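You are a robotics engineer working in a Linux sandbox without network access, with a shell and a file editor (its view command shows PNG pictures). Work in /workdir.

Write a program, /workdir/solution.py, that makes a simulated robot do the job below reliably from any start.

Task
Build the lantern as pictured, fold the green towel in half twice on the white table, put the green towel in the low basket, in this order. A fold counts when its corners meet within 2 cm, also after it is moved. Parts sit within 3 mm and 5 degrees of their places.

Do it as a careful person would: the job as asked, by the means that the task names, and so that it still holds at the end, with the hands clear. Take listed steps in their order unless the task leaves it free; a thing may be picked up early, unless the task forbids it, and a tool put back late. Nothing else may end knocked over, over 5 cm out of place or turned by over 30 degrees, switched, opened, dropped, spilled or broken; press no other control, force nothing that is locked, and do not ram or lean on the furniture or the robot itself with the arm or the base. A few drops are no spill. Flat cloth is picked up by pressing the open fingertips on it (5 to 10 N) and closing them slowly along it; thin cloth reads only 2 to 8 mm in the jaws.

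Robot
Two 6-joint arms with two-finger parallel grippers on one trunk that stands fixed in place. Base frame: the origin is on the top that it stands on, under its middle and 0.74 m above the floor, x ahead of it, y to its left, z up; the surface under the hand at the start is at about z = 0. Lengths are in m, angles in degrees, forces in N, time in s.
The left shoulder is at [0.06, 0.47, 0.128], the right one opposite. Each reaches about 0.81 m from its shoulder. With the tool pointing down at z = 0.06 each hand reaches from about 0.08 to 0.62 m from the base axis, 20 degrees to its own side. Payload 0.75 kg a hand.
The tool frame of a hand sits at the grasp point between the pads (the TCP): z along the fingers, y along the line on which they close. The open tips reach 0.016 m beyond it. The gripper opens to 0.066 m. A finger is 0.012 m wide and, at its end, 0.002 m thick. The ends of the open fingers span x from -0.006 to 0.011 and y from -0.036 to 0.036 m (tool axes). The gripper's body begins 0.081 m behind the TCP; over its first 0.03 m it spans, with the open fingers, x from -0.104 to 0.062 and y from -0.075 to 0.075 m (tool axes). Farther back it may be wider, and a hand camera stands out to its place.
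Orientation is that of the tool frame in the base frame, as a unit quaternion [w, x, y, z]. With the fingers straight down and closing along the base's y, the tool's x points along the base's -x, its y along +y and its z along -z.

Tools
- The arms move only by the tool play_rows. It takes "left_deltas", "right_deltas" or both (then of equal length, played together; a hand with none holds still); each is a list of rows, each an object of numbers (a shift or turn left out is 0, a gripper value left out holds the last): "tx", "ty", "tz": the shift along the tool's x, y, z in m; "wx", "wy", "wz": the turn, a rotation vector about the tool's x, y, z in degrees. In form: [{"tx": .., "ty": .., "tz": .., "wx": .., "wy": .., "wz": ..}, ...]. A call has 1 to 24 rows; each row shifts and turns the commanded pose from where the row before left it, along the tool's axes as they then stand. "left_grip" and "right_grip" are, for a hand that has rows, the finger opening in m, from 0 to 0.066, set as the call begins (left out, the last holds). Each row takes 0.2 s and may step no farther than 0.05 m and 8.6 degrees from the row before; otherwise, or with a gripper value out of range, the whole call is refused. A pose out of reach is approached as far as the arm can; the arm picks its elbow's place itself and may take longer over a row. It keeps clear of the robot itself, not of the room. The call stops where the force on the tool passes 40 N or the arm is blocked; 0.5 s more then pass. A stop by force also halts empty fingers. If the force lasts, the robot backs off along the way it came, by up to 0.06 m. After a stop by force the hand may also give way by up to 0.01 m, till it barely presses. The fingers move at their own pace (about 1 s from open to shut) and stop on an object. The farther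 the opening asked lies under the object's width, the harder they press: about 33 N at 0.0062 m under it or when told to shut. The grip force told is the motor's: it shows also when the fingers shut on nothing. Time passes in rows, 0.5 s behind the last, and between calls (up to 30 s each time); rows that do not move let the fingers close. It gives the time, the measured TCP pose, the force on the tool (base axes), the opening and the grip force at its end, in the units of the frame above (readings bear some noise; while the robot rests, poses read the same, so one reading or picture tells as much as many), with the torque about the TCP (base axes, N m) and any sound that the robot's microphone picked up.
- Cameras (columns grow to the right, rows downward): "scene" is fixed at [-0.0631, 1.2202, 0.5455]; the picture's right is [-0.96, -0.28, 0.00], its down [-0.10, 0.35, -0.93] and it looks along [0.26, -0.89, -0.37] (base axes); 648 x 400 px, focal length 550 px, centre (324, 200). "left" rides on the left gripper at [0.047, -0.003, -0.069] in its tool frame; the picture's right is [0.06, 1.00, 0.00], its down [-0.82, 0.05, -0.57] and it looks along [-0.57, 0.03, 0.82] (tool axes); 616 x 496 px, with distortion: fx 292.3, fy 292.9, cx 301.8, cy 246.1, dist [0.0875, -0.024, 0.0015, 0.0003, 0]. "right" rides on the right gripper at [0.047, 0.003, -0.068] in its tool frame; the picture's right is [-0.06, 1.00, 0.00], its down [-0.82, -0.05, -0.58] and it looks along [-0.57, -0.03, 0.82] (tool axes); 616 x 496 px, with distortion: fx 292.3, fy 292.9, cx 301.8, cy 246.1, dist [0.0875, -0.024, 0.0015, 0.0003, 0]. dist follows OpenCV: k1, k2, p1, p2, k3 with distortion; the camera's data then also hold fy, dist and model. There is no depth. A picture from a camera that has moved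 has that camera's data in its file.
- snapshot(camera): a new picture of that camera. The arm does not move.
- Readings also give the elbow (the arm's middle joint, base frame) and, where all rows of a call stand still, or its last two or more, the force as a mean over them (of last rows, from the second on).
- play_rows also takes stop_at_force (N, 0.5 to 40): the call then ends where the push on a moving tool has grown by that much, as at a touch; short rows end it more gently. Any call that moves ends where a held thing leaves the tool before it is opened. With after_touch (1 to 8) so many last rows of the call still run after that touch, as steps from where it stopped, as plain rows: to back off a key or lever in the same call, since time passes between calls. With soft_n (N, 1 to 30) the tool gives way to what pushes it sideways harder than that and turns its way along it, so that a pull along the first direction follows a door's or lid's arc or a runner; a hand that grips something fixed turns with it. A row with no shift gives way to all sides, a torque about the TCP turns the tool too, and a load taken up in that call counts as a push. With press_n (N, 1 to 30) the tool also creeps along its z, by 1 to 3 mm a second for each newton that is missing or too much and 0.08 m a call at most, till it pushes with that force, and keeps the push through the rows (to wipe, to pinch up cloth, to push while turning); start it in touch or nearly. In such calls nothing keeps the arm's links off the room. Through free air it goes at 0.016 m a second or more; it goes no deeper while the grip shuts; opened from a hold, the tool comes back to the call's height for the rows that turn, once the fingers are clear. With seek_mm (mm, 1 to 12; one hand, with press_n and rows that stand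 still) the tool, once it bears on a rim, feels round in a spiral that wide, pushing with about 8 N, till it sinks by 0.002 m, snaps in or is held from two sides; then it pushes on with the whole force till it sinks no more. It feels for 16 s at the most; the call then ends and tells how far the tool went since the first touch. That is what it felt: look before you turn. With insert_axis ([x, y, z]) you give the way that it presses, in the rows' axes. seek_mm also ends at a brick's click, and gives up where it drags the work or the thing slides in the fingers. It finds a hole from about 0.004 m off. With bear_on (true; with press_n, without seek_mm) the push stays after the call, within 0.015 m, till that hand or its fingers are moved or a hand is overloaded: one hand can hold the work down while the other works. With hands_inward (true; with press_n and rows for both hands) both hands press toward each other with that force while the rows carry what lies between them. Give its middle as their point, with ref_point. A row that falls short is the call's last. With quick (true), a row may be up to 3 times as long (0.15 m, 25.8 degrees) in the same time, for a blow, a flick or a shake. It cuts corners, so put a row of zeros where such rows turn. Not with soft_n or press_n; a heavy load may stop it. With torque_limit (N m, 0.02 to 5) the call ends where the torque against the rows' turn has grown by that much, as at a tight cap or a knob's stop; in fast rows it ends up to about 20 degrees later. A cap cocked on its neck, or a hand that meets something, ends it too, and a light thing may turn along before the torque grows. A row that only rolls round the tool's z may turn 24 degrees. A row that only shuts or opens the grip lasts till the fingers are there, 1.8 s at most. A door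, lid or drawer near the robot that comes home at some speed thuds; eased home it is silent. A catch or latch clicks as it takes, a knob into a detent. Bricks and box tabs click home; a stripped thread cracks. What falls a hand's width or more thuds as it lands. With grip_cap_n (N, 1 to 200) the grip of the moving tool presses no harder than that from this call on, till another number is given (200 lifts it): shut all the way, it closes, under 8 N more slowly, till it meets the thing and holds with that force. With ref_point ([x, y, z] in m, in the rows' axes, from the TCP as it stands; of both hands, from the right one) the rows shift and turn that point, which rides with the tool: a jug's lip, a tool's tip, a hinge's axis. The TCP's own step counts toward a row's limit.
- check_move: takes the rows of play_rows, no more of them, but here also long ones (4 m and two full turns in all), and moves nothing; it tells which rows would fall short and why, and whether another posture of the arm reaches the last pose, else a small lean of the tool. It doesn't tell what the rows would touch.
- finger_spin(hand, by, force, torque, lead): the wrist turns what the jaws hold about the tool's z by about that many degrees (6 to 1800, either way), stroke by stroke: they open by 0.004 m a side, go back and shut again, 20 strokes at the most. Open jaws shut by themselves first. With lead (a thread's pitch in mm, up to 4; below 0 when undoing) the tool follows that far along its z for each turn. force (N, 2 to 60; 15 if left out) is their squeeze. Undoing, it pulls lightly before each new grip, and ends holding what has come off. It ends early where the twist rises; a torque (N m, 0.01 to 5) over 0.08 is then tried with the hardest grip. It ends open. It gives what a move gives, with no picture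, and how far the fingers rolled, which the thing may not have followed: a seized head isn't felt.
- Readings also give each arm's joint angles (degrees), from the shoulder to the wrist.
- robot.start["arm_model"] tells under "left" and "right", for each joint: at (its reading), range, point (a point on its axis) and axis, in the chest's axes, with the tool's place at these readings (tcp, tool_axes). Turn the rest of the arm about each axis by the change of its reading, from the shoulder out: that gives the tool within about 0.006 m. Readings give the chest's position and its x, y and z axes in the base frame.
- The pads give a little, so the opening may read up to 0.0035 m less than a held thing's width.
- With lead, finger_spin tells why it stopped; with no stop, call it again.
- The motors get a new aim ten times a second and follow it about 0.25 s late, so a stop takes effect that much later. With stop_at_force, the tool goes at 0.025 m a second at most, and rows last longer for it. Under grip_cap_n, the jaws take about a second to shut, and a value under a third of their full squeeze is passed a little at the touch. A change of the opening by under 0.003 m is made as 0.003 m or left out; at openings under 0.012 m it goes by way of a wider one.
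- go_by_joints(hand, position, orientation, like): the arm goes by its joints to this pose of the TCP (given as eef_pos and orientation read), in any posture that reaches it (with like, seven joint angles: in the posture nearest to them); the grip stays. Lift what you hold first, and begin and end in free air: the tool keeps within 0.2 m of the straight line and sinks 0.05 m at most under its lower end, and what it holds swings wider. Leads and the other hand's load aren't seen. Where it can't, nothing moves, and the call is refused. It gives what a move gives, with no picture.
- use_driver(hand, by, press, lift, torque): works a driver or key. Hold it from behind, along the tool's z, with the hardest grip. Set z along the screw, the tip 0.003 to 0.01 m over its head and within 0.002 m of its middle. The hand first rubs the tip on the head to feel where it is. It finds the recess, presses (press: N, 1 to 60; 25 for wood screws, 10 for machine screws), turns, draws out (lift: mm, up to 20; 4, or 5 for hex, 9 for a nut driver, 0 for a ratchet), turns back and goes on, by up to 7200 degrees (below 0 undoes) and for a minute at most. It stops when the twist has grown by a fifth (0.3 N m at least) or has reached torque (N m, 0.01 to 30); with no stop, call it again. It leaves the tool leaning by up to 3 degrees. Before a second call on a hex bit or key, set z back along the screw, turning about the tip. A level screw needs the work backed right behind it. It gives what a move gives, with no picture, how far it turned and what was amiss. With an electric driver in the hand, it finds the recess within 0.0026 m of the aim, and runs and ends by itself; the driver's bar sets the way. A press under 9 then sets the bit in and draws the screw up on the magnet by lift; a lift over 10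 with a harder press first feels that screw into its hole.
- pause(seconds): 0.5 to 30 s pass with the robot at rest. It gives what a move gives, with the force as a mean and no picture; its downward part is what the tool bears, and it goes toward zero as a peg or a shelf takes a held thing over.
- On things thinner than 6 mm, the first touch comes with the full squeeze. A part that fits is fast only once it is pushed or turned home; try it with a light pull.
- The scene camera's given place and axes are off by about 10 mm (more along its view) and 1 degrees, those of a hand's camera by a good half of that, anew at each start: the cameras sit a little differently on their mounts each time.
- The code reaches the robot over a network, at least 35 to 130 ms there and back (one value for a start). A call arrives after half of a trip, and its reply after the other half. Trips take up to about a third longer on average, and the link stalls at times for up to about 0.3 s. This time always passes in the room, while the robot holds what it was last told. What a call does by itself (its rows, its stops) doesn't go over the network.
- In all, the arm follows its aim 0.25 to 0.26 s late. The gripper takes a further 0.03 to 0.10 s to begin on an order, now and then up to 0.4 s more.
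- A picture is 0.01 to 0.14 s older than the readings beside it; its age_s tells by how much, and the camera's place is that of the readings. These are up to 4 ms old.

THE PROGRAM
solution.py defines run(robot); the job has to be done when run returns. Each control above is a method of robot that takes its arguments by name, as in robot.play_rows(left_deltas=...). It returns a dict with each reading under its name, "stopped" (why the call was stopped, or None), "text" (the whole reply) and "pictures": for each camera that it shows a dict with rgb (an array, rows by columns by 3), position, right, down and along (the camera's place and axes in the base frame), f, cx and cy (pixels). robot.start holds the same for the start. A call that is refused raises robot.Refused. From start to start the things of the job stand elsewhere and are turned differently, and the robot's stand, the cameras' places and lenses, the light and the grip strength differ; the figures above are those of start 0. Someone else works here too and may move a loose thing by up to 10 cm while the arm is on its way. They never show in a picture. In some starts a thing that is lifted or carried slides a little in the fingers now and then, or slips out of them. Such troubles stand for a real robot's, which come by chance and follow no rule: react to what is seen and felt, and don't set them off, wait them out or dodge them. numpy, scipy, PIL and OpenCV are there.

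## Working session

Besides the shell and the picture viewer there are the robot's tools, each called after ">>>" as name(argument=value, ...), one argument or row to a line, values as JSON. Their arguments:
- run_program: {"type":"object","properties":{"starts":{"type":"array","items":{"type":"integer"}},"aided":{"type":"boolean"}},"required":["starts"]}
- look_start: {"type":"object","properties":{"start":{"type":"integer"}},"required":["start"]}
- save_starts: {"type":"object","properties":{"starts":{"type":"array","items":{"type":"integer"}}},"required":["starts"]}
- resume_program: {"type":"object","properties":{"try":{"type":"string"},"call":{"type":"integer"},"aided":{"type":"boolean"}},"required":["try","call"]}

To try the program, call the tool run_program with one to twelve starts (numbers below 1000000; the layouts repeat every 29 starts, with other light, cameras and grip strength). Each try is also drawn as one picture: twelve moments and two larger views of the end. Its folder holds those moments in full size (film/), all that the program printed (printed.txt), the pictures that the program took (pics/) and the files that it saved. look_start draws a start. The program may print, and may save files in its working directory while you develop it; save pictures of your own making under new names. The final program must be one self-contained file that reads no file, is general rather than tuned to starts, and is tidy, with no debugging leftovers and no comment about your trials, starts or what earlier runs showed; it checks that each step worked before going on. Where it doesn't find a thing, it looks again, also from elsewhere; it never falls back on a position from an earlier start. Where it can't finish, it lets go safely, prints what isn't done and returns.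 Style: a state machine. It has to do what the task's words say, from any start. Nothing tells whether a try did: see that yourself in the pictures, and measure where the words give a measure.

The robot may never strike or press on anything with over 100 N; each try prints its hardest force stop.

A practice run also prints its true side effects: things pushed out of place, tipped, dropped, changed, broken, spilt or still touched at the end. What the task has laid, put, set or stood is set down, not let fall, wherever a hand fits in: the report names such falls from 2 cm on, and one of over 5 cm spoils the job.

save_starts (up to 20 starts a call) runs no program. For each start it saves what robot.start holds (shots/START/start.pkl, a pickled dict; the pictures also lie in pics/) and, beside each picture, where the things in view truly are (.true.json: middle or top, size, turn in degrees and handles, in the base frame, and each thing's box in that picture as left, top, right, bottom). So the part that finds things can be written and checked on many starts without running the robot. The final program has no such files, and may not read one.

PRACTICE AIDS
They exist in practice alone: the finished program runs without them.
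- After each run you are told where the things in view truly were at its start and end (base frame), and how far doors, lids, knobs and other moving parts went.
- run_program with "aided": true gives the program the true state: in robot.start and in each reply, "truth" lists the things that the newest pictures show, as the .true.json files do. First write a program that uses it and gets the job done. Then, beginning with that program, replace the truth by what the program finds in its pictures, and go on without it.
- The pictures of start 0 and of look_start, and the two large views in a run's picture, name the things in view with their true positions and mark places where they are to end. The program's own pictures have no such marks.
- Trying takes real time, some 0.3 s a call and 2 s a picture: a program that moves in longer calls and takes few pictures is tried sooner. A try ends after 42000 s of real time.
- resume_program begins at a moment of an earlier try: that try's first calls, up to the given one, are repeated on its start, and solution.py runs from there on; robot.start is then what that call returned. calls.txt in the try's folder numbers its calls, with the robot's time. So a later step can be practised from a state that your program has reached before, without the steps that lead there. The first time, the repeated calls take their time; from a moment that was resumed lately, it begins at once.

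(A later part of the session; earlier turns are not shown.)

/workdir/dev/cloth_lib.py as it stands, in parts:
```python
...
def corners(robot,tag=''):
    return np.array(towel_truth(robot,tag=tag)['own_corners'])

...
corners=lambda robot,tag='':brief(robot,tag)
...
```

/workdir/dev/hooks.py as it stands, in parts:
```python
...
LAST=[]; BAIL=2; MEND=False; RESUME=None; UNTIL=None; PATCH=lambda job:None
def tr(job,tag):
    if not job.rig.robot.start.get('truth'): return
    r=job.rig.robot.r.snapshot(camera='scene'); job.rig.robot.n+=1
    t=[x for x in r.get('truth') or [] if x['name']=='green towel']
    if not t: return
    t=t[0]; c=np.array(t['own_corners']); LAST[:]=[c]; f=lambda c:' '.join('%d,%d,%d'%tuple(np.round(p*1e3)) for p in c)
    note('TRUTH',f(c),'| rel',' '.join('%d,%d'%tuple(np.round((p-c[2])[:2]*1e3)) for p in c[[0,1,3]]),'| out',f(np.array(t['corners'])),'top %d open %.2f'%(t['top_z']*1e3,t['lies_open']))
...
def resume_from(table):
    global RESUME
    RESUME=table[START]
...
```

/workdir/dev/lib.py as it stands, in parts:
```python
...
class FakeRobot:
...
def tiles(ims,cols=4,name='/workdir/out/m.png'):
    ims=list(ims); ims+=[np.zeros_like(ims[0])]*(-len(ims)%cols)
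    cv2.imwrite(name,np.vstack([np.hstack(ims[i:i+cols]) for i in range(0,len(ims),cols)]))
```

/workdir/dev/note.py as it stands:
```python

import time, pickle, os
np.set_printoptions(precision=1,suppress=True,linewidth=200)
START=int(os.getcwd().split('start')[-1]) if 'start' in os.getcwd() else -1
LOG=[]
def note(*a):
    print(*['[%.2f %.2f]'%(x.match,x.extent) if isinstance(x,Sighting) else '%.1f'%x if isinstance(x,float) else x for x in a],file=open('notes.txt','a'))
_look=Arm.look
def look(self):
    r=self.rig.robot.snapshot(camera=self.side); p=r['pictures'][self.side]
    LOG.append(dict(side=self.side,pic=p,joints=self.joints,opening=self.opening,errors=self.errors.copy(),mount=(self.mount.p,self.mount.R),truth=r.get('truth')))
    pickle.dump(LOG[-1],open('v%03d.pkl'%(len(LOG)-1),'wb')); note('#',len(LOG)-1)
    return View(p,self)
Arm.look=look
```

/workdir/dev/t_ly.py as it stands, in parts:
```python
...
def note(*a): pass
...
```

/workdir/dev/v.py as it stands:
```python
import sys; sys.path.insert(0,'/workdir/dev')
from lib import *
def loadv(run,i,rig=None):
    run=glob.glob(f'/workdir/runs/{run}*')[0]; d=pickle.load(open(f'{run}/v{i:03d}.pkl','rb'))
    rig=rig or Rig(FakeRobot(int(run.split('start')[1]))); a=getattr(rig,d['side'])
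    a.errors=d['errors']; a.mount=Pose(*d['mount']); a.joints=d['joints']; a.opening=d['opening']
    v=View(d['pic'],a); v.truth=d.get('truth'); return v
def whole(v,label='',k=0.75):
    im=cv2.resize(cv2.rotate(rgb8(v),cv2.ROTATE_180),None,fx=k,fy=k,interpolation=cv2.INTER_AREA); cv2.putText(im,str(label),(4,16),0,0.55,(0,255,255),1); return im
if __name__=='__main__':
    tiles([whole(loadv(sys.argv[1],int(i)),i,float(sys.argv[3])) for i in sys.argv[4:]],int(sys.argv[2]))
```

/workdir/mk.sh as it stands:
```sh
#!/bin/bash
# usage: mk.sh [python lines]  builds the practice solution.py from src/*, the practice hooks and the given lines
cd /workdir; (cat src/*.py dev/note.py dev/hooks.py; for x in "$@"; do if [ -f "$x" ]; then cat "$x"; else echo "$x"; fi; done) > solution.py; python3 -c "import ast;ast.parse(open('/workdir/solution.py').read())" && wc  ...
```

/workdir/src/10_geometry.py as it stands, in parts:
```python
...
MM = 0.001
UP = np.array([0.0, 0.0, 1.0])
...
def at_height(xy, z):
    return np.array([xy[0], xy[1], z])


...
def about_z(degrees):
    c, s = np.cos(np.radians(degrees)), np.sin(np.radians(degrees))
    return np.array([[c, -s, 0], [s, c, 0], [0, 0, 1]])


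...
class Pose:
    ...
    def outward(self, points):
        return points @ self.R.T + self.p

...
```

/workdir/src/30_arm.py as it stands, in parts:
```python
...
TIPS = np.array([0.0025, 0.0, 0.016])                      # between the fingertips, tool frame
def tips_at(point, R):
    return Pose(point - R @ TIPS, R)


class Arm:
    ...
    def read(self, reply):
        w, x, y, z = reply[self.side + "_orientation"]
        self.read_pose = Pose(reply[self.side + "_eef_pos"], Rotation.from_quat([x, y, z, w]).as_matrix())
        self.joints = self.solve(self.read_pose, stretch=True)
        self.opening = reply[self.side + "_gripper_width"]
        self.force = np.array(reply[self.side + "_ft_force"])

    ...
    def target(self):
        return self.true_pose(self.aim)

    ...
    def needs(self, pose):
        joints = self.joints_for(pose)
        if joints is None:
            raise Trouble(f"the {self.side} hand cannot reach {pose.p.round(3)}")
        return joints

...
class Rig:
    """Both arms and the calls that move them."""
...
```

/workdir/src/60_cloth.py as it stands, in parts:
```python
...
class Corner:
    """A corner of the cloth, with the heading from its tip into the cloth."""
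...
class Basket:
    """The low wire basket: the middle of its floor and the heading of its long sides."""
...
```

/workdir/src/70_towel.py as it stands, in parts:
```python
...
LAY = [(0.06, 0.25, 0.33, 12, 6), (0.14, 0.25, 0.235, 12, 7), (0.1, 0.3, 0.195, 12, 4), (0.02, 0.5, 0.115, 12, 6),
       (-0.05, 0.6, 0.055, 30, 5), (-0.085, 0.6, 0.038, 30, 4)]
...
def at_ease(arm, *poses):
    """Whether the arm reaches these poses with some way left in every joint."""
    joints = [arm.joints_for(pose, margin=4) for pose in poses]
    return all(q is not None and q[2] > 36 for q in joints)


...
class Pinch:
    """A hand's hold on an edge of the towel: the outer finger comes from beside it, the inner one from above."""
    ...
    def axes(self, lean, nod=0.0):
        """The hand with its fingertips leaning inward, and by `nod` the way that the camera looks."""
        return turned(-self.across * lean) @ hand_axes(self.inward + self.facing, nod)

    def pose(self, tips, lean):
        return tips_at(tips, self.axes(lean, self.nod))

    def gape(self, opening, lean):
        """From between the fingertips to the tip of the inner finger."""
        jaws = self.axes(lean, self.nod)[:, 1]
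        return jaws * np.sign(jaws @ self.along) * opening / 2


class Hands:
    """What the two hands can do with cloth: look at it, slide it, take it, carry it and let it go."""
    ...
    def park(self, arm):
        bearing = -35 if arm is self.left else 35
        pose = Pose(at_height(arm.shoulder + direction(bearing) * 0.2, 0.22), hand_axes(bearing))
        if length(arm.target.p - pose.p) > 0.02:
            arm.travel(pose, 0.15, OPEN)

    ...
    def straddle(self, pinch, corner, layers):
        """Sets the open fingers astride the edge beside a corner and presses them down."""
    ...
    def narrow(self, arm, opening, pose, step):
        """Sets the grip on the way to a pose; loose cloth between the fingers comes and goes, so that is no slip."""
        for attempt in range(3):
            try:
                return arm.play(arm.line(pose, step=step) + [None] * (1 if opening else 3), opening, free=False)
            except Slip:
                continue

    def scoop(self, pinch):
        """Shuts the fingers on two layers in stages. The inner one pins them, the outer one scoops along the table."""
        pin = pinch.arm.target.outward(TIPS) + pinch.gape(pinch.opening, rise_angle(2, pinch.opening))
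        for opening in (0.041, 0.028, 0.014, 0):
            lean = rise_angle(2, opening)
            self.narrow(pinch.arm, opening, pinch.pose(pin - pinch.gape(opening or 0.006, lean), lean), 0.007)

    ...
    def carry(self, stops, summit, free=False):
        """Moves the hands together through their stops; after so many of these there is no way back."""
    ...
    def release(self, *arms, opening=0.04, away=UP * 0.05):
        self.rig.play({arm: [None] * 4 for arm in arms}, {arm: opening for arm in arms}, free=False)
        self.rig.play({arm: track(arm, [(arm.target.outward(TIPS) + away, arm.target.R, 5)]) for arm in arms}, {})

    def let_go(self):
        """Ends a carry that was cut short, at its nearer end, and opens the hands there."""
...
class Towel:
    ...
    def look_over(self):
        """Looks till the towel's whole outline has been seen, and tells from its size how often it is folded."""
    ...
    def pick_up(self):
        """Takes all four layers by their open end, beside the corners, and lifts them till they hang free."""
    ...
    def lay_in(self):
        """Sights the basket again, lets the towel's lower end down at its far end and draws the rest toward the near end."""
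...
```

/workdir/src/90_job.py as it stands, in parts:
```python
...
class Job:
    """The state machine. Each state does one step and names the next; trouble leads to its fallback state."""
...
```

```bash
cd /workdir && sed -n 250,264p src/70_towel.py; grep -A14 "== fold_twice" runs/120_start24[06]/notes.txt | grep -v corner | cut -c14-200 | head -50
```

```text
        edge, R = frame.outward(np.array([edge_at(rim, pinch.aside), pinch.aside, 0])), pinch.axes(lean, pinch.nod)
        middle = edge + pinch.along * (pinch.depth - pinch.opening / 2)
        touch = self.touch(arm, middle + UP * layers * 0.002, R, pinch.opening)
        give = 0.007 * length((middle - arm.shoulder)[:2])             # the arm is the softer the farther it reaches
        arm.move(tips_at(at_height(middle, touch - give), R), step=0.002, free=False)
        pinch.depth, pinch.aside = (arm.tips - edge) @ pinch.along + pinch.opening / 2, frame.inward(arm.tips)[1]
        note("pinch", arm.side, "nod", pinch.nod, "off", frame.inward(edge)[0] / MM, "touch", touch / MM, "a", pinch.depth / MM, "side", pinch.aside / MM, arm.force)

    def narrow(self, arm, opening, pose, step):
        """Sets the grip on the way to a pose; loose cloth between the fingers comes and goes, so that is no slip."""
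        for attempt in range(3):
            try:
                return arm.play(arm.line(pose, step=step) + [None] * (1 if opening else 3), opening, free=False)
            except Slip:
                continue
t240/notes.txt:== fold_twice call 323 real 666
t240/notes.txt-# 86
t240/notes.txt-pinch left nod 0 off -0.6 touch 3.8 a 50.5 side 51.2 [ 0.  -1.  -0.8]
t240/notes.txt-STOPPED 336 stopped in row 4 (left hand): the held thing left the tool; the commanded pose is now the measured one
t240/notes.txt-shut 9.1
t240/notes.txt-TRUTH 191,-173,3 192,-181,8 212,265,12 227,268,3 | rel -21,-438 -20,-446 15,3 | out 212,265,12 192,-181,8 335,-171,4 325,283,15 top 34 open 0.49
t240/notes.txt-room 145.7
t240/notes.txt-carried [-1.9  0.6 -2.2] 8.3
t240/notes.txt-# 87
t240/notes.txt-goal left [ 1. -5.]
t240/notes.txt-room 124.0
t240/notes.txt-carried [ 1.4 -0.2  0. ] 8.1
t240/notes.txt-TRUTH 190,-176,3 192,-184,8 197,-196,15 194,-177,20 | rel -7,20 -5,12 -3,19 | out 197,-196,15 333,-190,35 340,25,22 194,44,16 top 42 open 0.27

t246/notes.txt:== fold_twice call 353 real 737
t246/notes.txt-# 102
t246/notes.txt-pinch left nod 0 off 0.1 touch 3.5 a 49.7 side 51.2 [0.5 1.6 6.1]
t246/notes.txt-STOPPED 366 stopped in row 4 (left hand): the force on the tool passed its limit at 40 N (the readings are from after the stop); the commanded pose is now the measured one
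t246/notes.txt-TROUBLE stopped in row 4 (left hand): the force on the tool passed its limit at 40 N (the readings are from after the stop)
t246/notes.txt-TRUTH 184,-158,3 185,-168,7 214,281,21 224,285,3 | rel -30,-439 -29,-449 10,4 | out 185,-168,7 328,-162,5 338,292,14 214,281,21 top 27 open 0.51
t246/notes.txt-== let_go call 367 real 782
t246/notes.txt-TRUTH 184,-158,3 185,-168,7 206,287,9 208,293,3 | rel -22,-445 -21,-455 2,6 | out 185,-168,7 328,-162,5 349,290,9 208,293,3 top 17 open 0.52
t246/notes.txt-== look_at_towel call 370 real 793
t246/notes.txt-# 103
t246/notes.txt-# 104
t246/notes.txt-# 105
t246/notes.txt-# 106
t246/notes.txt-spread 1 662.8 [264.   63.5] -1.2 [ 185.9 -170.1] [ 326.1 -164.1] [342.1 294.1] [201.9 294.1]
t246/notes.txt:== fold_twice call 381 real 807
t246/notes.txt-# 107
t246/notes.txt-pinch left nod 0 off 2.1 touch 3.5 a 50.0 side 51.7 [-0.7  0.3  1.9]
t246/notes.txt-STOPPED 394 stopped in row 4 (left hand): the held thing left the tool; the commanded pose is now the measured one
t246/notes.txt-shut 9.4
t246/notes.txt-TRUTH 183,-156,3 185,-166,7 217,274,15 226,275,3 | rel -34,-430 -32,-440 9,1 | out 185,-166,7 327,-161,5 328,289,16 217,274,15 top 36 open 0.49
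t246/notes.txt-room 147.0
t246/notes.txt-carried [-0.7  0.8 -2.2] 8.2
t246/notes.txt-# 108
t246/notes.txt-goal left [-2. -1.]
t246/notes.txt-room 119.0
t246/notes.txt-carried [-1.7  1.6 -2.8] 8.2
t246/notes.txt-TRUTH 183,-156,3 185,-167,8 179,-176,18 176,-156,20 | rel 4,20 6,9 -3,20 | out 179,-176,18 307,-181,25 336,43,3 194,65,12 top 44 open 0.28
```

```bash
cd /workdir && grep -h "== fold_twice" runs/120*/notes.txt | awk '{printf "%s ",$4}'; cat > dev/sc1.py <<'E'
# repeated scooping grips with variants, no folding
V=dict(h=0.0035,dp=0.0,up=0.0)
def rise_angle(layers, opening):
    return np.degrees(np.arcsin(layers * (V['h'] if opening else 0.0035) / max(opening, 0.007 * layers)))
def _scoop(self,pinch):
    pin = pinch.arm.target.outward(TIPS) + pinch.gape(pinch.opening, rise_angle(2, pinch.opening))-UP*V['dp']
    F=[]
    for opening in (0.041, 0.028, 0.014, 0):
        lean = rise_angle(2, opening)
        self.narrow(pinch.arm, opening, pinch.pose(pin - pinch.gape(opening or 0.006, lean)+UP*(0 if opening else V['up']+V['dp']), lean), 0.007)
        F.append('%.0f/%.1f'%(pinch.arm.force[2],(pinch.arm.tips+pinch.gape(pinch.arm.opening,lean))[2]/MM))
    note('F',*F)
Hands.scoop=_scoop
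VARS=[dict(h=0.0035,dp=0.0,up=0.002),dict(h=0.0025,dp=0.0,up=0.002),dict(h=0.0035,dp=0.0025,up=0.002),dict(h=0.0025,dp=0.0025,up=0.002)]
def _fold(job):
    T=job.towel; H=T.hands; H.park(T.right); corner=T.spread.corners[3]
    for k in range(12):
        V.update(VARS[(k+START)%len(VARS)]); note('VAR',*[x/MM for x in V.values()]); tr(job,'')
        pinch = Pinch(T.left, T.spread.turn - 90, 90, 0.05, 0.05)
        try:
            c=LAST[0]; corner=Corner(at_height(c[3],0.008),corner.inward)
            H.straddle(pinch,corner,2); H.scoop(pinch); note('shut',T.left.opening/MM); tr(job,'')
            H.carry({T.left:[(T.left.tips+UP*0.012+pinch.along*-0.004,T.left.target.R,3)]},0)
            H.release(T.left,away=-T.left.target.R[:,2]*0.06)
        except Trouble as t: note('TROUBLE',t); H.let_go()
    return None
Job.fold_twice=_fold
resume_from({240:('120_start240',323),246:('120_start246',353),247:('120_start247',373),250:('120_start250',313),252:('120_start252',302),258:('120_start258',350)})
E
./mk.sh dev/sc1.py
```

```text
323 380 407 438 323 353 381 373 323 313 302 350 2281 solution.py
```

>>> resume_program(
  try="120_start240",
  call=323,
  aided=true,
)

```text
start 240: the program ran to its end; ended at 835 s after 229 calls; force stops 2, the hardest at 50 N; side effects: none; picture: runs/121_start240/film.png
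truly, at the start (base frame, m): lantern foot middle [0.117, 0.14, 0.015], turned 4.0 degrees; lantern cup middle [0.349, 0.216, 0.007], turned -60.0 degrees; lantern tealight middle [0.499, 0.31, 0.009], turned -14.0 degrees; lantern glass middle [0.501, 0.219, 0.035], turned 113.0 degrees; lantern band middle [0.291, 0.386, 0.008], turned 102.0 degrees; lantern crown middle [0.021, 0.237, 0.013], turned -83.0 degrees; green towel middle [0.343, -0.126, 0.004], its own corners [[0.21, -0.36, 0.003], [0.351, -0.235, 0.008], [0.461, 0.116, 0.003], [0.374, -0.067, 0.008]], 81% lying open; white table top [0.35, -0.1, 0.0], turned -90.0 degrees; leaflet middle [0.638, -0.085, 0.133], turned -92.0 degrees; laundry powder box middle [0.7, 0.25, 0.118], turned -90.0 degrees; parts bin middle [0.65, 0.46, 0.063], turned -90.0 degrees; low basket middle [0.459, -0.453, 0.034], turned -87.0 degrees
truly, at the end (base frame, m): lantern foot middle [0.405, 0.434, 0.015], turned 78.0 degrees; lantern glass middle [0.405, 0.435, 0.059], turned 137.0 degrees; lantern band middle [0.405, 0.434, 0.032], turned 156.0 degrees; lantern crown middle [0.405, 0.435, 0.1], turned 12.0 degrees; green towel middle [0.267, 0.081, 0.006], its own corners [[0.189, -0.145, 0.003], [0.191, -0.146, 0.009], [0.216, 0.307, 0.005], [0.209, 0.297, 0.003]], 51% lying open; white table top [0.35, -0.1, 0.0], turned -90.0 degrees; low basket middle [0.459, -0.453, 0.034], turned -87.0 degrees; parts bin middle [0.395, -0.66, 0.063], turned -90.0 degrees; parts bin middle [0.65, 0.46, 0.063], turned -90.0 degrees; laundry powder box middle [0.7, 0.25, 0.118], turned -90.0 degrees
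truly, parts that move: washing machine start button slides from 0 (shut) to 2 (open) mm: -0 at the start, -0 to -0 on the way, -0 at the end; washing machine power button slides from 0 (shut) to 2 (open) mm: -0 at the start, -0 to -0 on the way, -0 at the end
```

>>> resume_program(
  try="120_start246",
  call=353,
  aided=true,
)

```text
start 246: the program ran to its end; ended at 862 s after 227 calls; force stops 2, the hardest at 46 N; side effects: none; picture: runs/122_start246/film.png
truly, at the start (base frame, m): lantern foot middle [0.416, 0.208, 0.015], turned -89.0 degrees; lantern cup middle [0.208, 0.188, 0.007], turned -88.0 degrees; lantern tealight middle [0.214, 0.04, 0.009], turned 145.0 degrees; lantern glass middle [0.154, 0.304, 0.035], turned 5.0 degrees; lantern band middle [0.316, 0.342, 0.008], turned 150.0 degrees; lantern crown middle [0.524, 0.315, 0.013], turned 101.0 degrees; green towel middle [0.388, -0.112, 0.004], its own corners [[0.251, -0.344, 0.003], [0.394, -0.221, 0.008], [0.51, 0.128, 0.003], [0.42, -0.054, 0.008]], 81% lying open; white table top [0.35, -0.1, 0.0], turned -90.0 degrees; low basket top [0.405, -0.469, 0.004], turned -91.0 degrees; leaflet middle [0.654, -0.117, 0.133], turned -86.0 degrees; low basket middle [0.405, -0.469, 0.034], turned -91.0 degrees; laundry powder box middle [0.7, 0.25, 0.118], turned -90.0 degrees
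truly, at the end (base frame, m): lantern foot middle [0.401, 0.436, 0.015], turned -58.0 degrees; lantern glass middle [0.401, 0.437, 0.059], turned 60.0 degrees; lantern band middle [0.402, 0.438, 0.032], turned 171.0 degrees; lantern crown middle [0.402, 0.437, 0.1], turned -156.0 degrees; green towel middle [0.268, 0.081, 0.006], its own corners [[0.182, -0.139, 0.003], [0.183, -0.145, 0.008], [0.226, 0.307, 0.009], [0.211, 0.307, 0.003]], 52% lying open; white table top [0.35, -0.1, 0.0], turned -90.0 degrees; low basket top [0.405, -0.469, 0.004], turned -91.0 degrees; low basket middle [0.405, -0.469, 0.034], turned -91.0 degrees; parts bin middle [0.395, -0.66, 0.063], turned -90.0 degrees; parts bin middle [0.65, 0.46, 0.063], turned -90.0 degrees; laundry powder box middle [0.7, 0.25, 0.118], turned -90.0 degrees
```

>>> resume_program(
  try="120_start252",
  call=302,
  aided=true,
)

```text
start 252: the program ran to its end; ended at 767 s after 222 calls; force stops 4, the hardest at 54 N; side effects: none; picture: runs/123_start252/film.png
truly, at the start (base frame, m): lantern foot middle [0.299, 0.406, 0.015], turned 133.0 degrees; lantern cup middle [0.338, 0.16, 0.007], turned 165.0 degrees; lantern tealight middle [0.367, 0.3, 0.009], turned 78.0 degrees; lantern glass middle [0.567, 0.192, 0.035], turned 173.0 degrees; lantern band middle [0.455, 0.354, 0.008], turned 94.0 degrees; lantern crown middle [0.441, 0.171, 0.013], turned -93.0 degrees; green towel middle [0.384, -0.1, 0.004], its own corners [[0.233, -0.323, 0.003], [0.384, -0.21, 0.008], [0.521, 0.132, 0.003], [0.42, -0.044, 0.008]], 82% lying open; white table top [0.35, -0.1, 0.0], turned -90.0 degrees; low basket top [0.397, -0.458, 0.004], turned -91.0 degrees; leaflet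 middle [0.645, -0.099, 0.133], turned -88.0 degrees; laundry powder box middle [0.7, 0.25, 0.118], turned -90.0 degrees
truly, at the end (base frame, m): lantern foot middle [0.3, 0.406, 0.015], turned 133.0 degrees; lantern glass middle [0.3, 0.406, 0.059], turned -152.0 degrees; lantern band middle [0.299, 0.406, 0.032], turned 96.0 degrees; lantern crown middle [0.3, 0.406, 0.1], turned -71.0 degrees; green towel middle [0.247, 0.083, 0.007], its own corners [[0.175, -0.14, 0.003], [0.177, -0.148, 0.017], [0.187, 0.302, 0.017], [0.191, 0.308, 0.003]], 51% lying open; white table top [0.35, -0.1, 0.0], turned -90.0 degrees; low basket top [0.397, -0.458, 0.004], turned -91.0 degrees; low basket middle [0.397, -0.458, 0.034], turned -91.0 degrees; parts bin middle [0.395, -0.66, 0.063], turned -90.0 degrees
```

```bash
cd /workdir; cat > dev/scs.py <<'E'
import sys,glob,re,numpy as np
rows=[]
for d in sorted(sum([glob.glob('/workdir/runs/%s*'%a) for a in sys.argv[1:]],[])):
    for blk in open(d+'/notes.txt').read().split('VAR')[1:]:
        L=blk.split('\n'); T=[np.array([list(map(int,p.split(','))) for p in l.split()[1:5]]) for l in L if l.startswith('TRUTH')]
        g=lambda k:' '.join(l[len(k):].strip()[:40] for l in L if l.startswith(k))
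        rows.append((L[0].strip(),d[-3:],'e',(T[0][3]-T[0][2])[1],'z2',T[0][2][2],'w',g('shut'),'F',g('F '),'STOP' if 'TROUBLE' in blk else '',(T[1][3]-T[1][2]) if len(T)>1 else ''))
for r in sorted(rows,key=lambda r:r[0]): print(*r)
E
python3 dev/scs.py 121 122 123
```

```text
2.5 0.0 2.0 240 e 4 z2 9 w 8.3 F 9/5.5 2/6.1 9/5.7 1/7.4  [ 16   9 -17]
2.5 0.0 2.0 240 e -1 z2 9 w 6.8 F 11/5.2 3/6.5 8/5.5 7/6.4  [-12 -12 -14]
2.5 0.0 2.0 240 e -9 z2 5 w 10.7 F 7/5.9 2/6.2 2/6.9 3/7.8  [-10  -3  -9]
2.5 0.0 2.0 246 e 3 z2 9 w 8.6 F 7/5.7 4/5.9 9/5.5 6/6.2  [ 13   4 -11]
2.5 0.0 2.0 246 e 3 z2 9 w 8.6 F 10/5.4 4/5.8 8/5.7 4/6.8  [  9  12 -20]
2.5 0.0 2.0 246 e 0 z2 9 w 7.0 F 7/6.1 2/7.1 2/7.0 4/7.9  [  5  12 -10]
2.5 0.0 2.0 252 e 6 z2 10 w 7.8 F 6/5.4 2/5.8 3/6.0 1/7.4  [  8 -10  -2]
2.5 0.0 2.0 252 e 3 z2 10 w 10.4 F 10/4.9 1/5.8 8/6.1 3/8.3  [ 15   0 -12]
2.5 0.0 2.0 252 e 0 z2 9 w 8.4 F 7/5.5 4/5.5 3/5.9 5/6.5  [ 20  13 -20]
2.5 2.5 2.0 240 e 0 z2 9 w 6.5 F 29/5.1 6/5.5 12/6.0 3/8.9  [  6  -3 -14]
2.5 2.5 2.0 240 e -7 z2 9 w 8.3 F 25/5.2 6/5.7 5/6.4 2/9.4  [-11  -8  -3]
2.5 2.5 2.0 240 e -8 z2 5 w 10.9 F 14/5.3 5/5.8 11/6.5 2/9.2  [-11  -6 -11]
2.5 2.5 2.0 246 e 6 z2 9 w 10.5 F 17/4.9 8/5.5 6/5.9 1/8.6  [ 11   2 -11]
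2.5 2.5 2.0 246 e 3 z2 9 w 8.6 F 17/4.8 8/5.2 21/5.2 2/7.4  [ 14  15 -23]
2.5 2.5 2.0 246 e 5 z2 17 w 8.6 F 20/5.0 12/5.4 7/6.2 5/9.9  [ 12  10 -21]
2.5 2.5 2.0 252 e 7 z2 8 w 11.0 F 22/4.6 5/5.4 5/6.0 -2/8.3  [ 12   2 -10]
2.5 2.5 2.0 252 e 2 z2 9 w 8.8 F 17/5.3 8/5.1 25/5.7 1/7.6  [ 12   2 -11]
2.5 2.5 2.0 252 e 2 z2 9 w 8.6 F 21/5.1 10/4.9 22/5.6 1/7.6  [ 18  14 -22]
3.5 0.0 2.0 240 e 9 z2 11 w 9.1 F 3/7.3 2/7.5 17/8.4 -2/9.4  [15  4 -9]
3.5 0.0 2.0 240 e 0 z2 10 w 7.0 F -0/7.2 5/7.4 12/7.6 -3/10.9  [  2  -4 -16]
3.5 0.0 2.0 240 e -7 z2 6 w 8.3 F 6/7.2 0/7.4 16/7.5 -1/10.7  [ -4  -2 -24]
3.5 0.0 2.0 246 e 5 z2 9 w 9.0 F 14/7.1 0/7.5 19/7.5 -0/9.5  [ 9  1 -8]
3.5 0.0 2.0 246 e 7 z2 19 w 8.2 F 3/7.5 4/7.8 10/7.5 1/11.1  [ 12   5 -23]
3.5 0.0 2.0 246 e 4 z2 11 w 7.4 F 1/6.8 3/7.2 14/7.7 0/10.8  [ -4   5 -11]
3.5 0.0 2.0 252 e 12 z2 12 w 8.0 F 8/6.5 2/7.4 15/7.4 -4/8.5  [  5 -16  -1]
3.5 0.0 2.0 252 e 5 z2 8 w 8.6 F 2/7.3 3/7.4 16/8.3 -1/10.2  [10  1 -6]
3.5 0.0 2.0 252 e 2 z2 9 w  F  STOP 
3.5 2.5 2.0 240 e 6 z2 17 w 8.3 F 24/7.0 14/7.4 27/7.9 1/9.4  [ 13   1 -21]
3.5 2.5 2.0 240 e -4 z2 9 w  F  STOP 
3.5 2.5 2.0 240 e -9 z2 5 w  F  STOP 
3.5 2.5 2.0 246 e 7 z2 12 w  F  STOP 
3.5 2.5 2.0 246 e 5 z2 15 w 7.4 F 23/7.0 14/7.2 20/7.4 -2/8.3  [ 16   5 -19]
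3.5 2.5 2.0 246 e 5 z2 19 w  F  STOP 
3.5 2.5 2.0 252 e 6 z2 9 w  F  STOP 
3.5 2.5 2.0 252 e 2 z2 9 w  F  STOP 
3.5 2.5 2.0 252 e 5 z2 18 w  F  STOP 
```

```bash
cd /workdir && cat > dev/tails.py <<'E'
import sys; sys.path.insert(0,'/workdir/dev')
from v import *
ims=[]
for s in sys.argv[2:]:
    d=glob.glob(f'/workdir/runs/{sys.argv[1]}*{s}')[0]; L=open(d+'/notes.txt').read().split('== fold_twice')[-1].split('==')[0].split('\n')
    i=[int(l[2:]) for l in L if l.startswith('# ')][-1]; w=[l for l in L if l.startswith('shut')][0]
    v=loadv(d.split('/')[-1],i); ims.append(whole(v,s+' '+w,0.62))
tiles(ims,3)
E
python3 dev/tails.py 120 240 246 252 244 247 249 245 250 258
```

```text
(no output)
```

View /workdir/out/m.png

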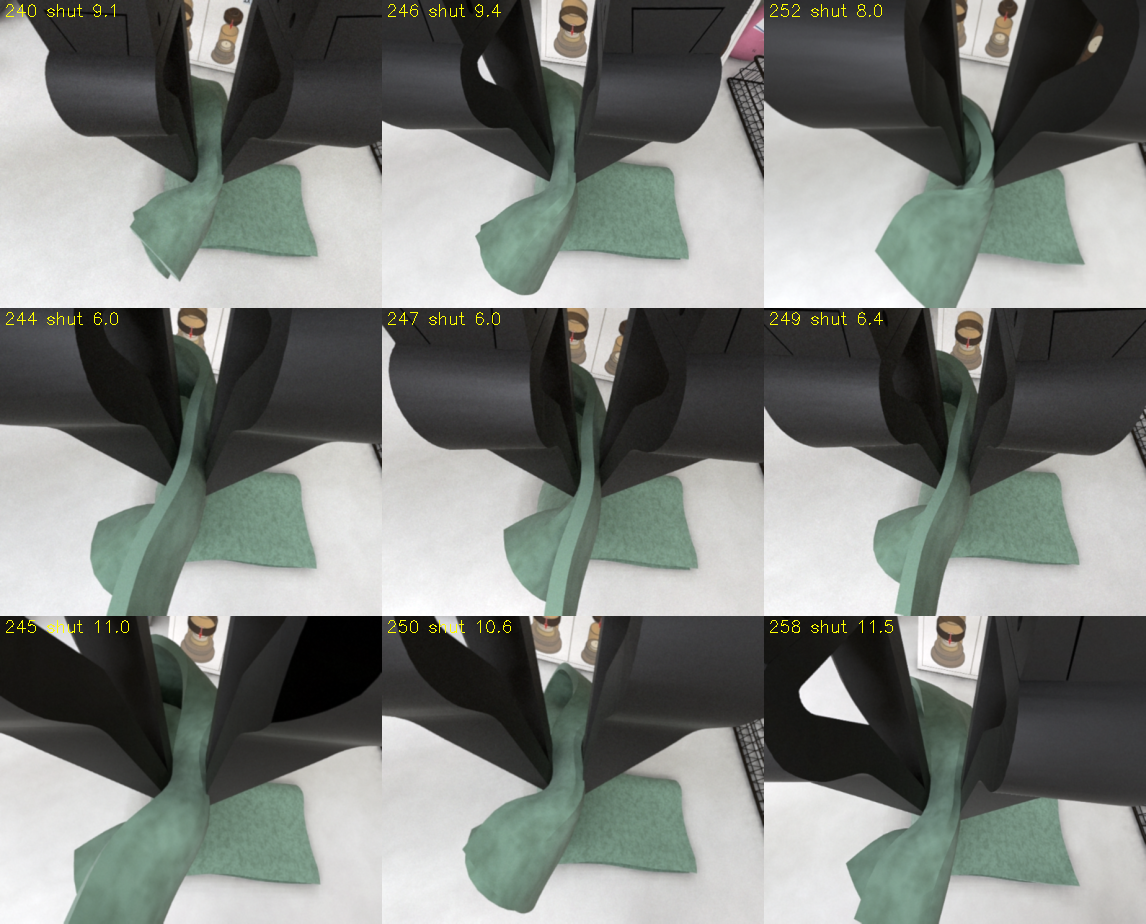

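```bash
cd /workdir && cat dev/p_ly.py; cat dev/cyc5.py | head -40; ls runs | tail -32 | tr '\n' ' '
```

```text
resume_from({205:('102_start205',115),191:('093_start191',173),203:('102_start203',294)})
def PATCH(job): job.lantern.stood_at=job.lantern.places[job.parts[0]]; job.setbacks=0
UNTIL='find_basket'

# repeated carries on the table with the slicing entry; the last one goes into the basket
S0=list(SLICE); L0=list(LAY)
SL={'A':S0,'B':S0[:3]+[(0.030,-0.008),(0.036,0.006)],'C':S0[:3]+[(0.028,-0.016),(0.034,-0.008)]}
LA={'d':L0,'n':[(0.06,0.25,0.33,12,6),(0.14,0.25,0.235,12,7),(0.10,0.3,0.195,12,4),(0.02,0.5,0.115,12,6),(-0.05,0.75,0.055,30,5),(-0.085,0.75,0.038,30,4)],
    'l':L0[:4]+[(-0.03,0.75,0.05,24,5),(-0.055,0.75,0.026,24,3),(-0.085,0.75,0.024,24,4)]}
def cyc(job,s='A',y='d',basket=0):
    global SLICE,LAY
    T=job.towel; H=T.hands; arm=T.right; SLICE=SL[s]; LAY=LA[y]
    T.look_over(); S=T.spread; job.y0=getattr(job,'y0',S.corners[0].tip[1]+0.125)
    try: T.pick_up()
    except Trouble as t:
        note('TROUBLE',t)
        if 'layers' not in str(t): tr(job,'')
        tr(job,''); H.let_go(); tr(job,''); return False
    if basket: T.lay_in()
    else:
        F=Pose(np.array([0.272,job.y0,-0.004]),about_z(90)); q=Pinch(arm,90,-90,0,0); c=S.depth/2+T.pinch.aside
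        H.carry({arm:[(F.outward(np.array([x-0.01,c*sh,z])),q.axes(le),rows) for x,sh,z,le,rows in LAY]},0); tr(job,'')
        H.release(arm,away=-arm.target.R[:,2]*0.07)
    tr(job,''); return True
def cycles(job):
    tr(job,'')
    for v in VARIANTS:
        for k in range(2):
            note('== cyc',str(v).replace(' ',''),'call',job.rig.robot.n,'real 0')
            try:
                if cyc(job,**v): break
            except Trouble as t: note('TROUBLE',t); return
        if np.ptp(LAST[0][:,:2],axis=0).max()>0.06: break
def _pick(job): cycles(job); job.in_basket=True; return 'finish'
Job.pick_up_towel=_pick
_r=np.random.RandomState(START)
VARIANTS=[dict(s='ABC'[(START+i)%3],y='dnl'[(START//3+i+i//3)%3]) for i in range(5)]; VARIANTS[-1].update(basket=1,y='dnl'[START%3])
BAIL=4; MEND=True
114_start213 115_start230 115_start231 115_start232 115_start233 115_start234 115_start235 115_start236 115_start237 115_start238 115_start239 115_start242 115_start251 116_start233 117_start234 118_start239 119_start238 120_start240 120_start241 120_start243 120_start244 120_start245 120_start246 120_start247 120_start248 120_start249 120_start250 120_start252 120_start258 121_start240 122_start246 123_start252 
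```

```bash
cd /workdir && grep -h "== pick_up_towel" runs/120*/notes.txt | awk '{printf "%s ",$4}'; cat > dev/cyc7.py <<'E'
# repeated carries on the table with different landings
L0=list(LAY)
LA={'d':L0,
    'e':[(0.04,0.25,0.31,35,6),(0.11,0.25,0.22,48,7),(0.075,0.3,0.18,48,4),(0.005,0.5,0.105,45,6),(-0.05,0.6,0.055,30,5),(-0.085,0.6,0.038,30,4)],
    'f':[(0.04,0.25,0.31,45,6),(0.10,0.25,0.21,65,7),(0.07,0.3,0.17,65,4),(0.0,0.5,0.105,55,6),(-0.05,0.6,0.055,30,5),(-0.085,0.6,0.038,30,4)]}
def cyc(job,y='d',basket=0):
    global LAY
    T=job.towel; H=T.hands; arm=T.right; LAY=LA[y]
    T.look_over(); S=T.spread; job.y0=getattr(job,'y0',S.corners[0].tip[1]+0.125)
    c=LAST[0]; T.overhang=(c[0,1]-c[:,1].min())
    try: T.pick_up()
    except Trouble as t:
        note('TROUBLE',t)
        if 'layer' not in str(t): tr(job,'')
        tr(job,''); H.let_go(); tr(job,''); return False
    if basket: T.lay_in()
    else:
        F=Pose(np.array([0.272,job.y0,-0.004]),about_z(90)); q=Pinch(arm,90,-90,0,0); c=S.depth/2+T.pinch.aside
        H.carry({arm:[(F.outward(np.array([x-0.01,c*sh,z])),q.axes(le),rows) for x,sh,z,le,rows in LAY]},0); tr(job,'')
        H.release(arm,away=-arm.target.R[:,2]*0.07)
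    tr(job,''); return True
def cycles(job):
    tr(job,'')
    for v in VARIANTS:
        for k in range(2):
            note('== cyc',str(v).replace(' ',''),'call',job.rig.robot.n,'real 0')
            try:
                if cyc(job,**v): break
            except Trouble as t: note('TROUBLE',t); return
        if np.ptp(LAST[0][:,:2],axis=0).max()>0.06: break
def _pick(job): cycles(job); job.in_basket=True; return None
Job.pick_up_towel=_pick
VARIANTS=[dict(y=c) for c in {245:'efdef',249:'fedfe',247:'efedf'}[START]]
BAIL=4; MEND=True
resume_from({245:('120_start245',354),249:('120_start249',355),247:('120_start247',422)})
E
./mk.sh dev/cyc7.py
```

```text
375 459 469 354 414 422 355 345 352 384 381 2288 solution.py
```

>>> resume_program(
  try="120_start245",
  call=354,
  aided=true,
)

```text
start 245: the program ran to its end; ended at 812 s after 142 calls; force stops 0; side effects: none; picture: runs/124_start245/film.png
truly, at the start (base frame, m): lantern foot middle [0.314, 0.181, 0.015], turned -98.0 degrees; lantern cup middle [0.3, 0.396, 0.007], turned 127.0 degrees; lantern tealight middle [0.38, 0.299, 0.009], turned 3.0 degrees; lantern glass middle [0.47, 0.228, 0.035], turned -88.0 degrees; lantern band middle [0.474, 0.323, 0.008], turned -30.0 degrees; lantern crown middle [0.202, 0.253, 0.013], turned -41.0 degrees; green towel middle [0.387, -0.113, 0.004], its own corners [[0.254, -0.347, 0.003], [0.395, -0.222, 0.008], [0.505, 0.129, 0.003], [0.418, -0.054, 0.008]], 81% lying open; white table top [0.35, -0.1, 0.0], turned -90.0 degrees; low basket top [0.399, -0.453, 0.004], turned -90.0 degrees; leaflet middle [0.648, -0.105, 0.133], turned -93.0 degrees; low basket middle [0.399, -0.453, 0.034], turned -90.0 degrees; laundry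 powder box middle [0.7, 0.25, 0.118], turned -90.0 degrees
truly, at the end (base frame, m): lantern foot middle [0.406, 0.429, 0.015], turned -57.0 degrees; lantern glass middle [0.407, 0.429, 0.059], turned -63.0 degrees; lantern band middle [0.408, 0.43, 0.032], turned -16.0 degrees; lantern crown middle [0.408, 0.43, 0.1], turned 8.0 degrees; green towel middle [0.274, -0.071, 0.014], its own corners [[0.209, -0.172, 0.003], [0.219, -0.185, 0.01], [0.215, -0.19, 0.018], [0.209, -0.183, 0.026]], 26% lying open; white table top [0.35, -0.1, 0.0], turned -90.0 degrees; low basket top [0.399, -0.453, 0.004], turned -90.0 degrees; low basket middle [0.399, -0.453, 0.034], turned -90.0 degrees; leaflet middle [0.655, -0.104, 0.133], turned -91.0 degrees
```

>>> resume_program(
  try="120_start249",
  call=355,
  aided=true,
)

```text
start 249: the program ran to its end; ended at 872 s after 171 calls; force stops 1, the hardest at 41 N; side effects: none; picture: runs/125_start249/film.png
truly, at the start (base frame, m): lantern foot middle [0.127, 0.131, 0.015], turned -65.0 degrees; lantern cup middle [0.387, 0.302, 0.007], turned -59.0 degrees; lantern tealight middle [0.173, 0.39, 0.009], turned 112.0 degrees; lantern glass middle [0.5, 0.312, 0.035], turned -112.0 degrees; lantern band middle [0.266, 0.301, 0.008], turned 157.0 degrees; lantern crown middle [0.335, 0.166, 0.013], turned 155.0 degrees; green towel middle [0.381, -0.114, 0.004], its own corners [[0.229, -0.336, 0.003], [0.38, -0.224, 0.008], [0.519, 0.117, 0.003], [0.418, -0.058, 0.008]], 81% lying open; white table top [0.35, -0.1, 0.0], turned -90.0 degrees; low basket top [0.369, -0.461, 0.004], turned -90.0 degrees; leaflet middle [0.643, -0.122, 0.133], turned -83.0 degrees; low basket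 middle [0.369, -0.461, 0.034], turned -90.0 degrees; laundry powder box middle [0.7, 0.25, 0.118], turned -90.0 degrees
truly, at the end (base frame, m): lantern foot middle [0.326, 0.413, 0.015], turned 2.0 degrees; lantern glass middle [0.326, 0.414, 0.059], turned -94.0 degrees; lantern band middle [0.326, 0.414, 0.032], turned -173.0 degrees; lantern crown middle [0.326, 0.414, 0.1], turned -175.0 degrees; green towel middle [0.275, -0.076, 0.015], its own corners [[0.238, -0.196, 0.003], [0.231, -0.201, 0.007], [0.223, -0.196, 0.012], [0.213, -0.183, 0.015]], 26% lying open; white table top [0.35, -0.1, 0.0], turned -90.0 degrees; low basket top [0.369, -0.461, 0.004], turned -90.0 degrees; low basket middle [0.369, -0.461, 0.034], turned -90.0 degrees; leaflet middle [0.643, -0.122, 0.133], turned -83.0 degrees
```

```bash
cd /workdir && python3 dev/cy.py 124 125; grep -h -E "TROUBLE|STOPPED|== cyc" runs/12[45]*/notes.txt | cut -c1-140
```

```text
245 1,10 -1,11 -1,3 D 2,1 3,3 -1,1 w11 z 14 30 42 48 | 3 5 12 20 | ye 
245 3,11 2,14 -2,4 D 3,0 2,2 2,4 w10 z 13 25 38 46 | 3 4 11 18 | yf 
245 6,11 4,16 0,8 D -3,-3 -4,-5 -6,-7 w9 z 12 21 37 44 | 3 8 13 20 | yd 
245 3,8 0,11 -6,1 D 8,7 9,8 6,6 w11 z 8 28 42 45 | 4 4 12 24 | ye 
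245 11,15 9,19 0,7 D -1,-2 -3,-1 0,4 w12 z 16 33 47 52 | 3 10 18 26 | yf 
249 0,10 -2,14 0,7 D 5,4 9,7 3,5 w12 z 14 26 40 45 | 3 3 6 16 | yf 
   249 TROUBLE stopped in row 10 (right hand): the force on the tool passed its limit a
249 5,14 7,21 3,12 D 0,1 -2,0 -1,2 w12 z 3 3 10 19 | 3 3 7 17 | ye 
249 5,15 5,21 2,14 D -12,-17 -11,-8 -12,-7 w11 z 3 3 30 51 | 3 8 13 19 | ye 
249 -7,-2 -6,13 -10,7 D 4,6 1,-2 -2,-3 w11 z 7 15 29 33 | 3 8 14 18 | yd 
249 -3,4 -5,11 -12,4 D -5,-2 -9,-8 -11,-9 w12 z 5 27 41 44 | 3 7 12 16 | yf 
249 -8,2 -14,3 -23,-5 D 1,3 -1,-3 -2,-8 w12 z 17 25 33 36 | 3 7 12 15 | ye 
== cyc {'y':'e'} call 355 real 0
== cyc {'y':'f'} call 385 real 0
== cyc {'y':'d'} call 413 real 0
== cyc {'y':'e'} call 440 real 0
== cyc {'y':'f'} call 468 real 0
== cyc {'y':'f'} call 356 real 0
== cyc {'y':'e'} call 385 real 0
STOPPED 402 stopped in row 10 (right hand): the force on the tool passed its limit at 41 N (the readings are from after the stop); the comma
TROUBLE stopped in row 10 (right hand): the force on the tool passed its limit at 41 N (the readings are from after the stop)
== cyc {'y':'e'} call 407 real 0
STOPPED 424 stopped in row 3 (right hand): the held thing left the tool; the commanded pose is now the measured one
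STOPPED 425 stopped in row 1 (right hand): the held thing left the tool; the commanded pose is now the measured one
== cyc {'y':'d'} call 437 real 0
== cyc {'y':'f'} call 464 real 0
== cyc {'y':'e'} call 496 real 0
```

```bash
cd /workdir && cat > dev/t_lean.py <<'E'
import sys; sys.path.insert(0,'/workdir/dev')
from lib import *
rig=Rig(FakeRobot(0)); arm=rig.right
print(rig.robot.start['arm_model']['right']['range'])
E=[(0.04,0.25,0.31),(0.11,0.25,0.22),(0.075,0.3,0.18),(0.005,0.5,0.105),(-0.05,0.6,0.055),(-0.085,0.6,0.038)]
for b in ((0.35,-0.455),(0.39,-0.455),(0.46,-0.455),(0.35,-0.36),(0.35,-0.254),(0.44,-0.254)):
    B=Basket(np.array([*b,0]),0); o=[]
    for x,sh,z in E:
        p=B.frame.outward(np.array([x,0.038*sh,z])); ax=Pinch(arm,0,-90).axes
        l=next((l for l in range(60,0,-1) if at_ease(arm,tips_at(p,ax(l)))),None); o.append((l,arm.needs(tips_at(p,ax(min(l,42))))[3:].round()))
    print(b,*['%s %s'%x for x in o])
E
python3 dev/t_lean.py
```

```text
[[-175.0, 175.0], [-104.0, 70.0], [0.0, 0.0], [2.0, 178.0], [-175.0, 175.0], [-105.0, 126.0], [-175.0, 175.0]]
(0.35, -0.455) 60 [-5. 59. 98.] 57 [-5. 38. 98.] 53 [ -8.  32. 101.] 45 [-23.  20. 121.] 43 [-52.  17. 156.] 38 [-43.  24. 151.]
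(0.39, -0.455) 60 [-4. 57. 97.] 56 [-5. 38. 97.] 51 [ -7.  30. 100.] 42 [-22.  17. 118.] 35 [-26.  17. 125.] 35 [-36.  16. 138.]
(0.46, -0.455) 60 [-3. 55. 95.] 56 [-4. 39. 95.] 51 [-5. 31. 98.] 41 [-16.  16. 111.] 33 [-16.  17. 113.] 30 [-17.  17. 114.]
(0.35, -0.36) 60 [-23.  64. 126.] 60 [-24.  43. 127.] 54 [-31.  38. 137.] 60 [-51.  33. 168.] 60 [ -66.   36. -163.] 60 [ -67.   41. -151.]Traceback (most recent call last):
  File "/workdir/dev/t_lean.py", line 10, in <module>
    l=next((l for l in range(60,0,-1) if at_ease(arm,tips_at(p,ax(l)))),None); o.append((l,arm.needs(tips_at(p,ax(min(l,42))))[3:].round()))
                                                                                           ~~~~~~~~~^^^^^^^^^^^^^^^^^^^^^^^^^^
  File "/workdir/src/30_arm.py", line 96, in needs
    raise Trouble(f"the {self.side} hand cannot reach {pose.p.round(3)}")
lib.Trouble: the right hand cannot reach [ 0.34 -0.24  0.12]
```

```bash
cd /workdir && python3 - <<'E'
import glob,re,numpy as np
rows=[]
for d in sorted(glob.glob('runs/106*')+glob.glob('runs/120*')+glob.glob('runs/10[0-5]*')):
    try: L=open(d+'/notes.txt').read().split('\n')
    except: continue
    last=None; on=False
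    for l in L:
        l=re.sub(' +',' ',l).replace('[ ','[')
        if l.startswith('=='): on=l.startswith('== fold_twice'); pin=None
        if on and l.startswith('pinch'): pin=l; before=last
        if on and l.startswith('shut') and pin and before is not None and 'touch' in pin and ' a ' in pin: rows.append((float(l.split()[1]),d[-3:],before[3]-before[2],before[2][2],pin[11:]))
        if l.startswith('TRUTH'): last=np.array([list(map(int,p.split(','))) for p in l.split()[1:5]])
for r in sorted(rows,key=lambda r:r[0]): print(*r)
E
```

```text
6.0 244 [ 5 10 -9] 12 nod 0 off -0.5 touch 3.2 a 49.6 side 49.8 [-0.9 1.4 10.7]
6.0 247 [ 6 11 -8] 11 nod 0 off -1.0 touch 3.7 a 50.0 side 50.0 [0.5 -1.6 2.1]
6.4 249 [ 4 12 -8] 11 nod 0 off -1.5 touch 4.6 a 50.6 side 50.1 [-0.1 2.5 10.7]
7.6 197 [ 4 10 -7] 10 off 1.9 touch 3.8 a 50.9 side 51.5 [-0.2 -0.2 0.6]
8.0 252 [ 7 12 -9] 12 nod 0 off 0.7 touch 3.4 a 50.4 side 50.3 [0.3 0.7 3. ]
8.6 217 [ 5  7 -8] 11 off 0.8 touch 3.3 a 50.5 side 49.9 [-0.3 1.5 7.4]
8.9 199 [ 3 10 -8] 11 off 0.8 touch 3.6 a 49.6 side 51.3 [3.7 -3.7 -0.8]
8.9 207 [ 2 10 -8] 11 off 1.8 touch 7.7 a 49.3 side 49.9 [0.6 0.8 -0.8]
8.9 221 [-1  4 -7] 12 off -0.0 touch 3.4 a 50.0 side 50.6 [0.7 -0.4 0.5]
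9.0 215 [ 4  7 -8] 11 off -0.9 touch 2.8 a 50.3 side 51.2 [-0.9 1. -2. ]
9.1 216 [ 1  9 -8] 11 off 0.9 touch 3.2 a 49.8 side 50.2 [1. -1.5 5.9]
9.1 240 [-1  9 -7] 11 nod 0 off -0.6 touch 3.8 a 50.5 side 51.2 [0. -1. -0.8]
9.2 198 [ 1  6 -7] 12 off 2.4 touch 3.1 a 50.1 side 51.0 [-2.1 2.9 8.6]
9.2 209 [ 1  9 -8] 11 off -0.5 touch 3.7 a 50.4 side 50.2 [1. -2.8 -0.5]
9.4 201 [ 2  5 -7] 10 off -0.5 touch 3.1 a 49.5 side 49.3 [1.2 1.6 11.3]
9.4 208 [ 0  9 -9] 12 off 1.2 touch 3.0 a 50.2 side 51.9 [-2.6 3.4 4.9]
9.4 246 [ 2  6 -6] 9 nod 0 off 2.1 touch 3.5 a 50.0 side 51.7 [-0.7 0.3 1.9]
9.6 206 [ 3  8 -8] 11 off 1.7 touch 3.3 a 49.4 side 50.1 [-1.1 0.3 3.3]
9.8 222 [-8  5 -9] 12 off 0.2 touch 3.3 a 49.6 side 50.7 [-0.1 0.3 -3. ]
9.9 204 [ 4 11 -8] 11 off 1.7 touch 3.7 a 50.7 side 50.3 [0.2 -0.7 0.2]
10.0 200 [ 1 10 -7] 10 off 1.0 touch 3.3 a 50.6 side 50.8 [-1.8 -0.7 2.5]
10.1 243 [ 1  9 -6] 9 nod 0 off 2.9 touch 3.8 a 50.5 side 50.9 [1.5 -0.2 0.7]
10.6 250 [-1 10 -6] 10 nod 0 off 1.5 touch 3.5 a 49.9 side 50.4 [1. -1.3 -0.4]
10.8 211 [ 0  8 -8] 11 off 1.6 touch 3.4 a 50.6 side 50.7 [-0.3 0.3 3.3]
11.0 245 [ 4 12 -9] 12 nod 0 off 0.4 touch 3.7 a 50.1 side 49.9 [0.1 -1. 0.4]
11.4 210 [ 1 10 -8] 11 off 2.4 touch 3.7 a 49.8 side 50.0 [-3.4 3. 12. ]
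11.5 214 [ 2  8 -8] 11 off -0.5 touch 3.7 a 51.1 side 50.6 [1.3 -1. 5.5]
11.5 258 [ 0  7 -8] 11 nod 0 off -0.3 touch 2.3 a 51.3 side 50.4 [-1.3 0.6 -0.6]
11.6 202 [ 5 12 -8] 11 off 1.7 touch 3.5 a 50.3 side 50.4 [-1.9 0.6 3.3]
```

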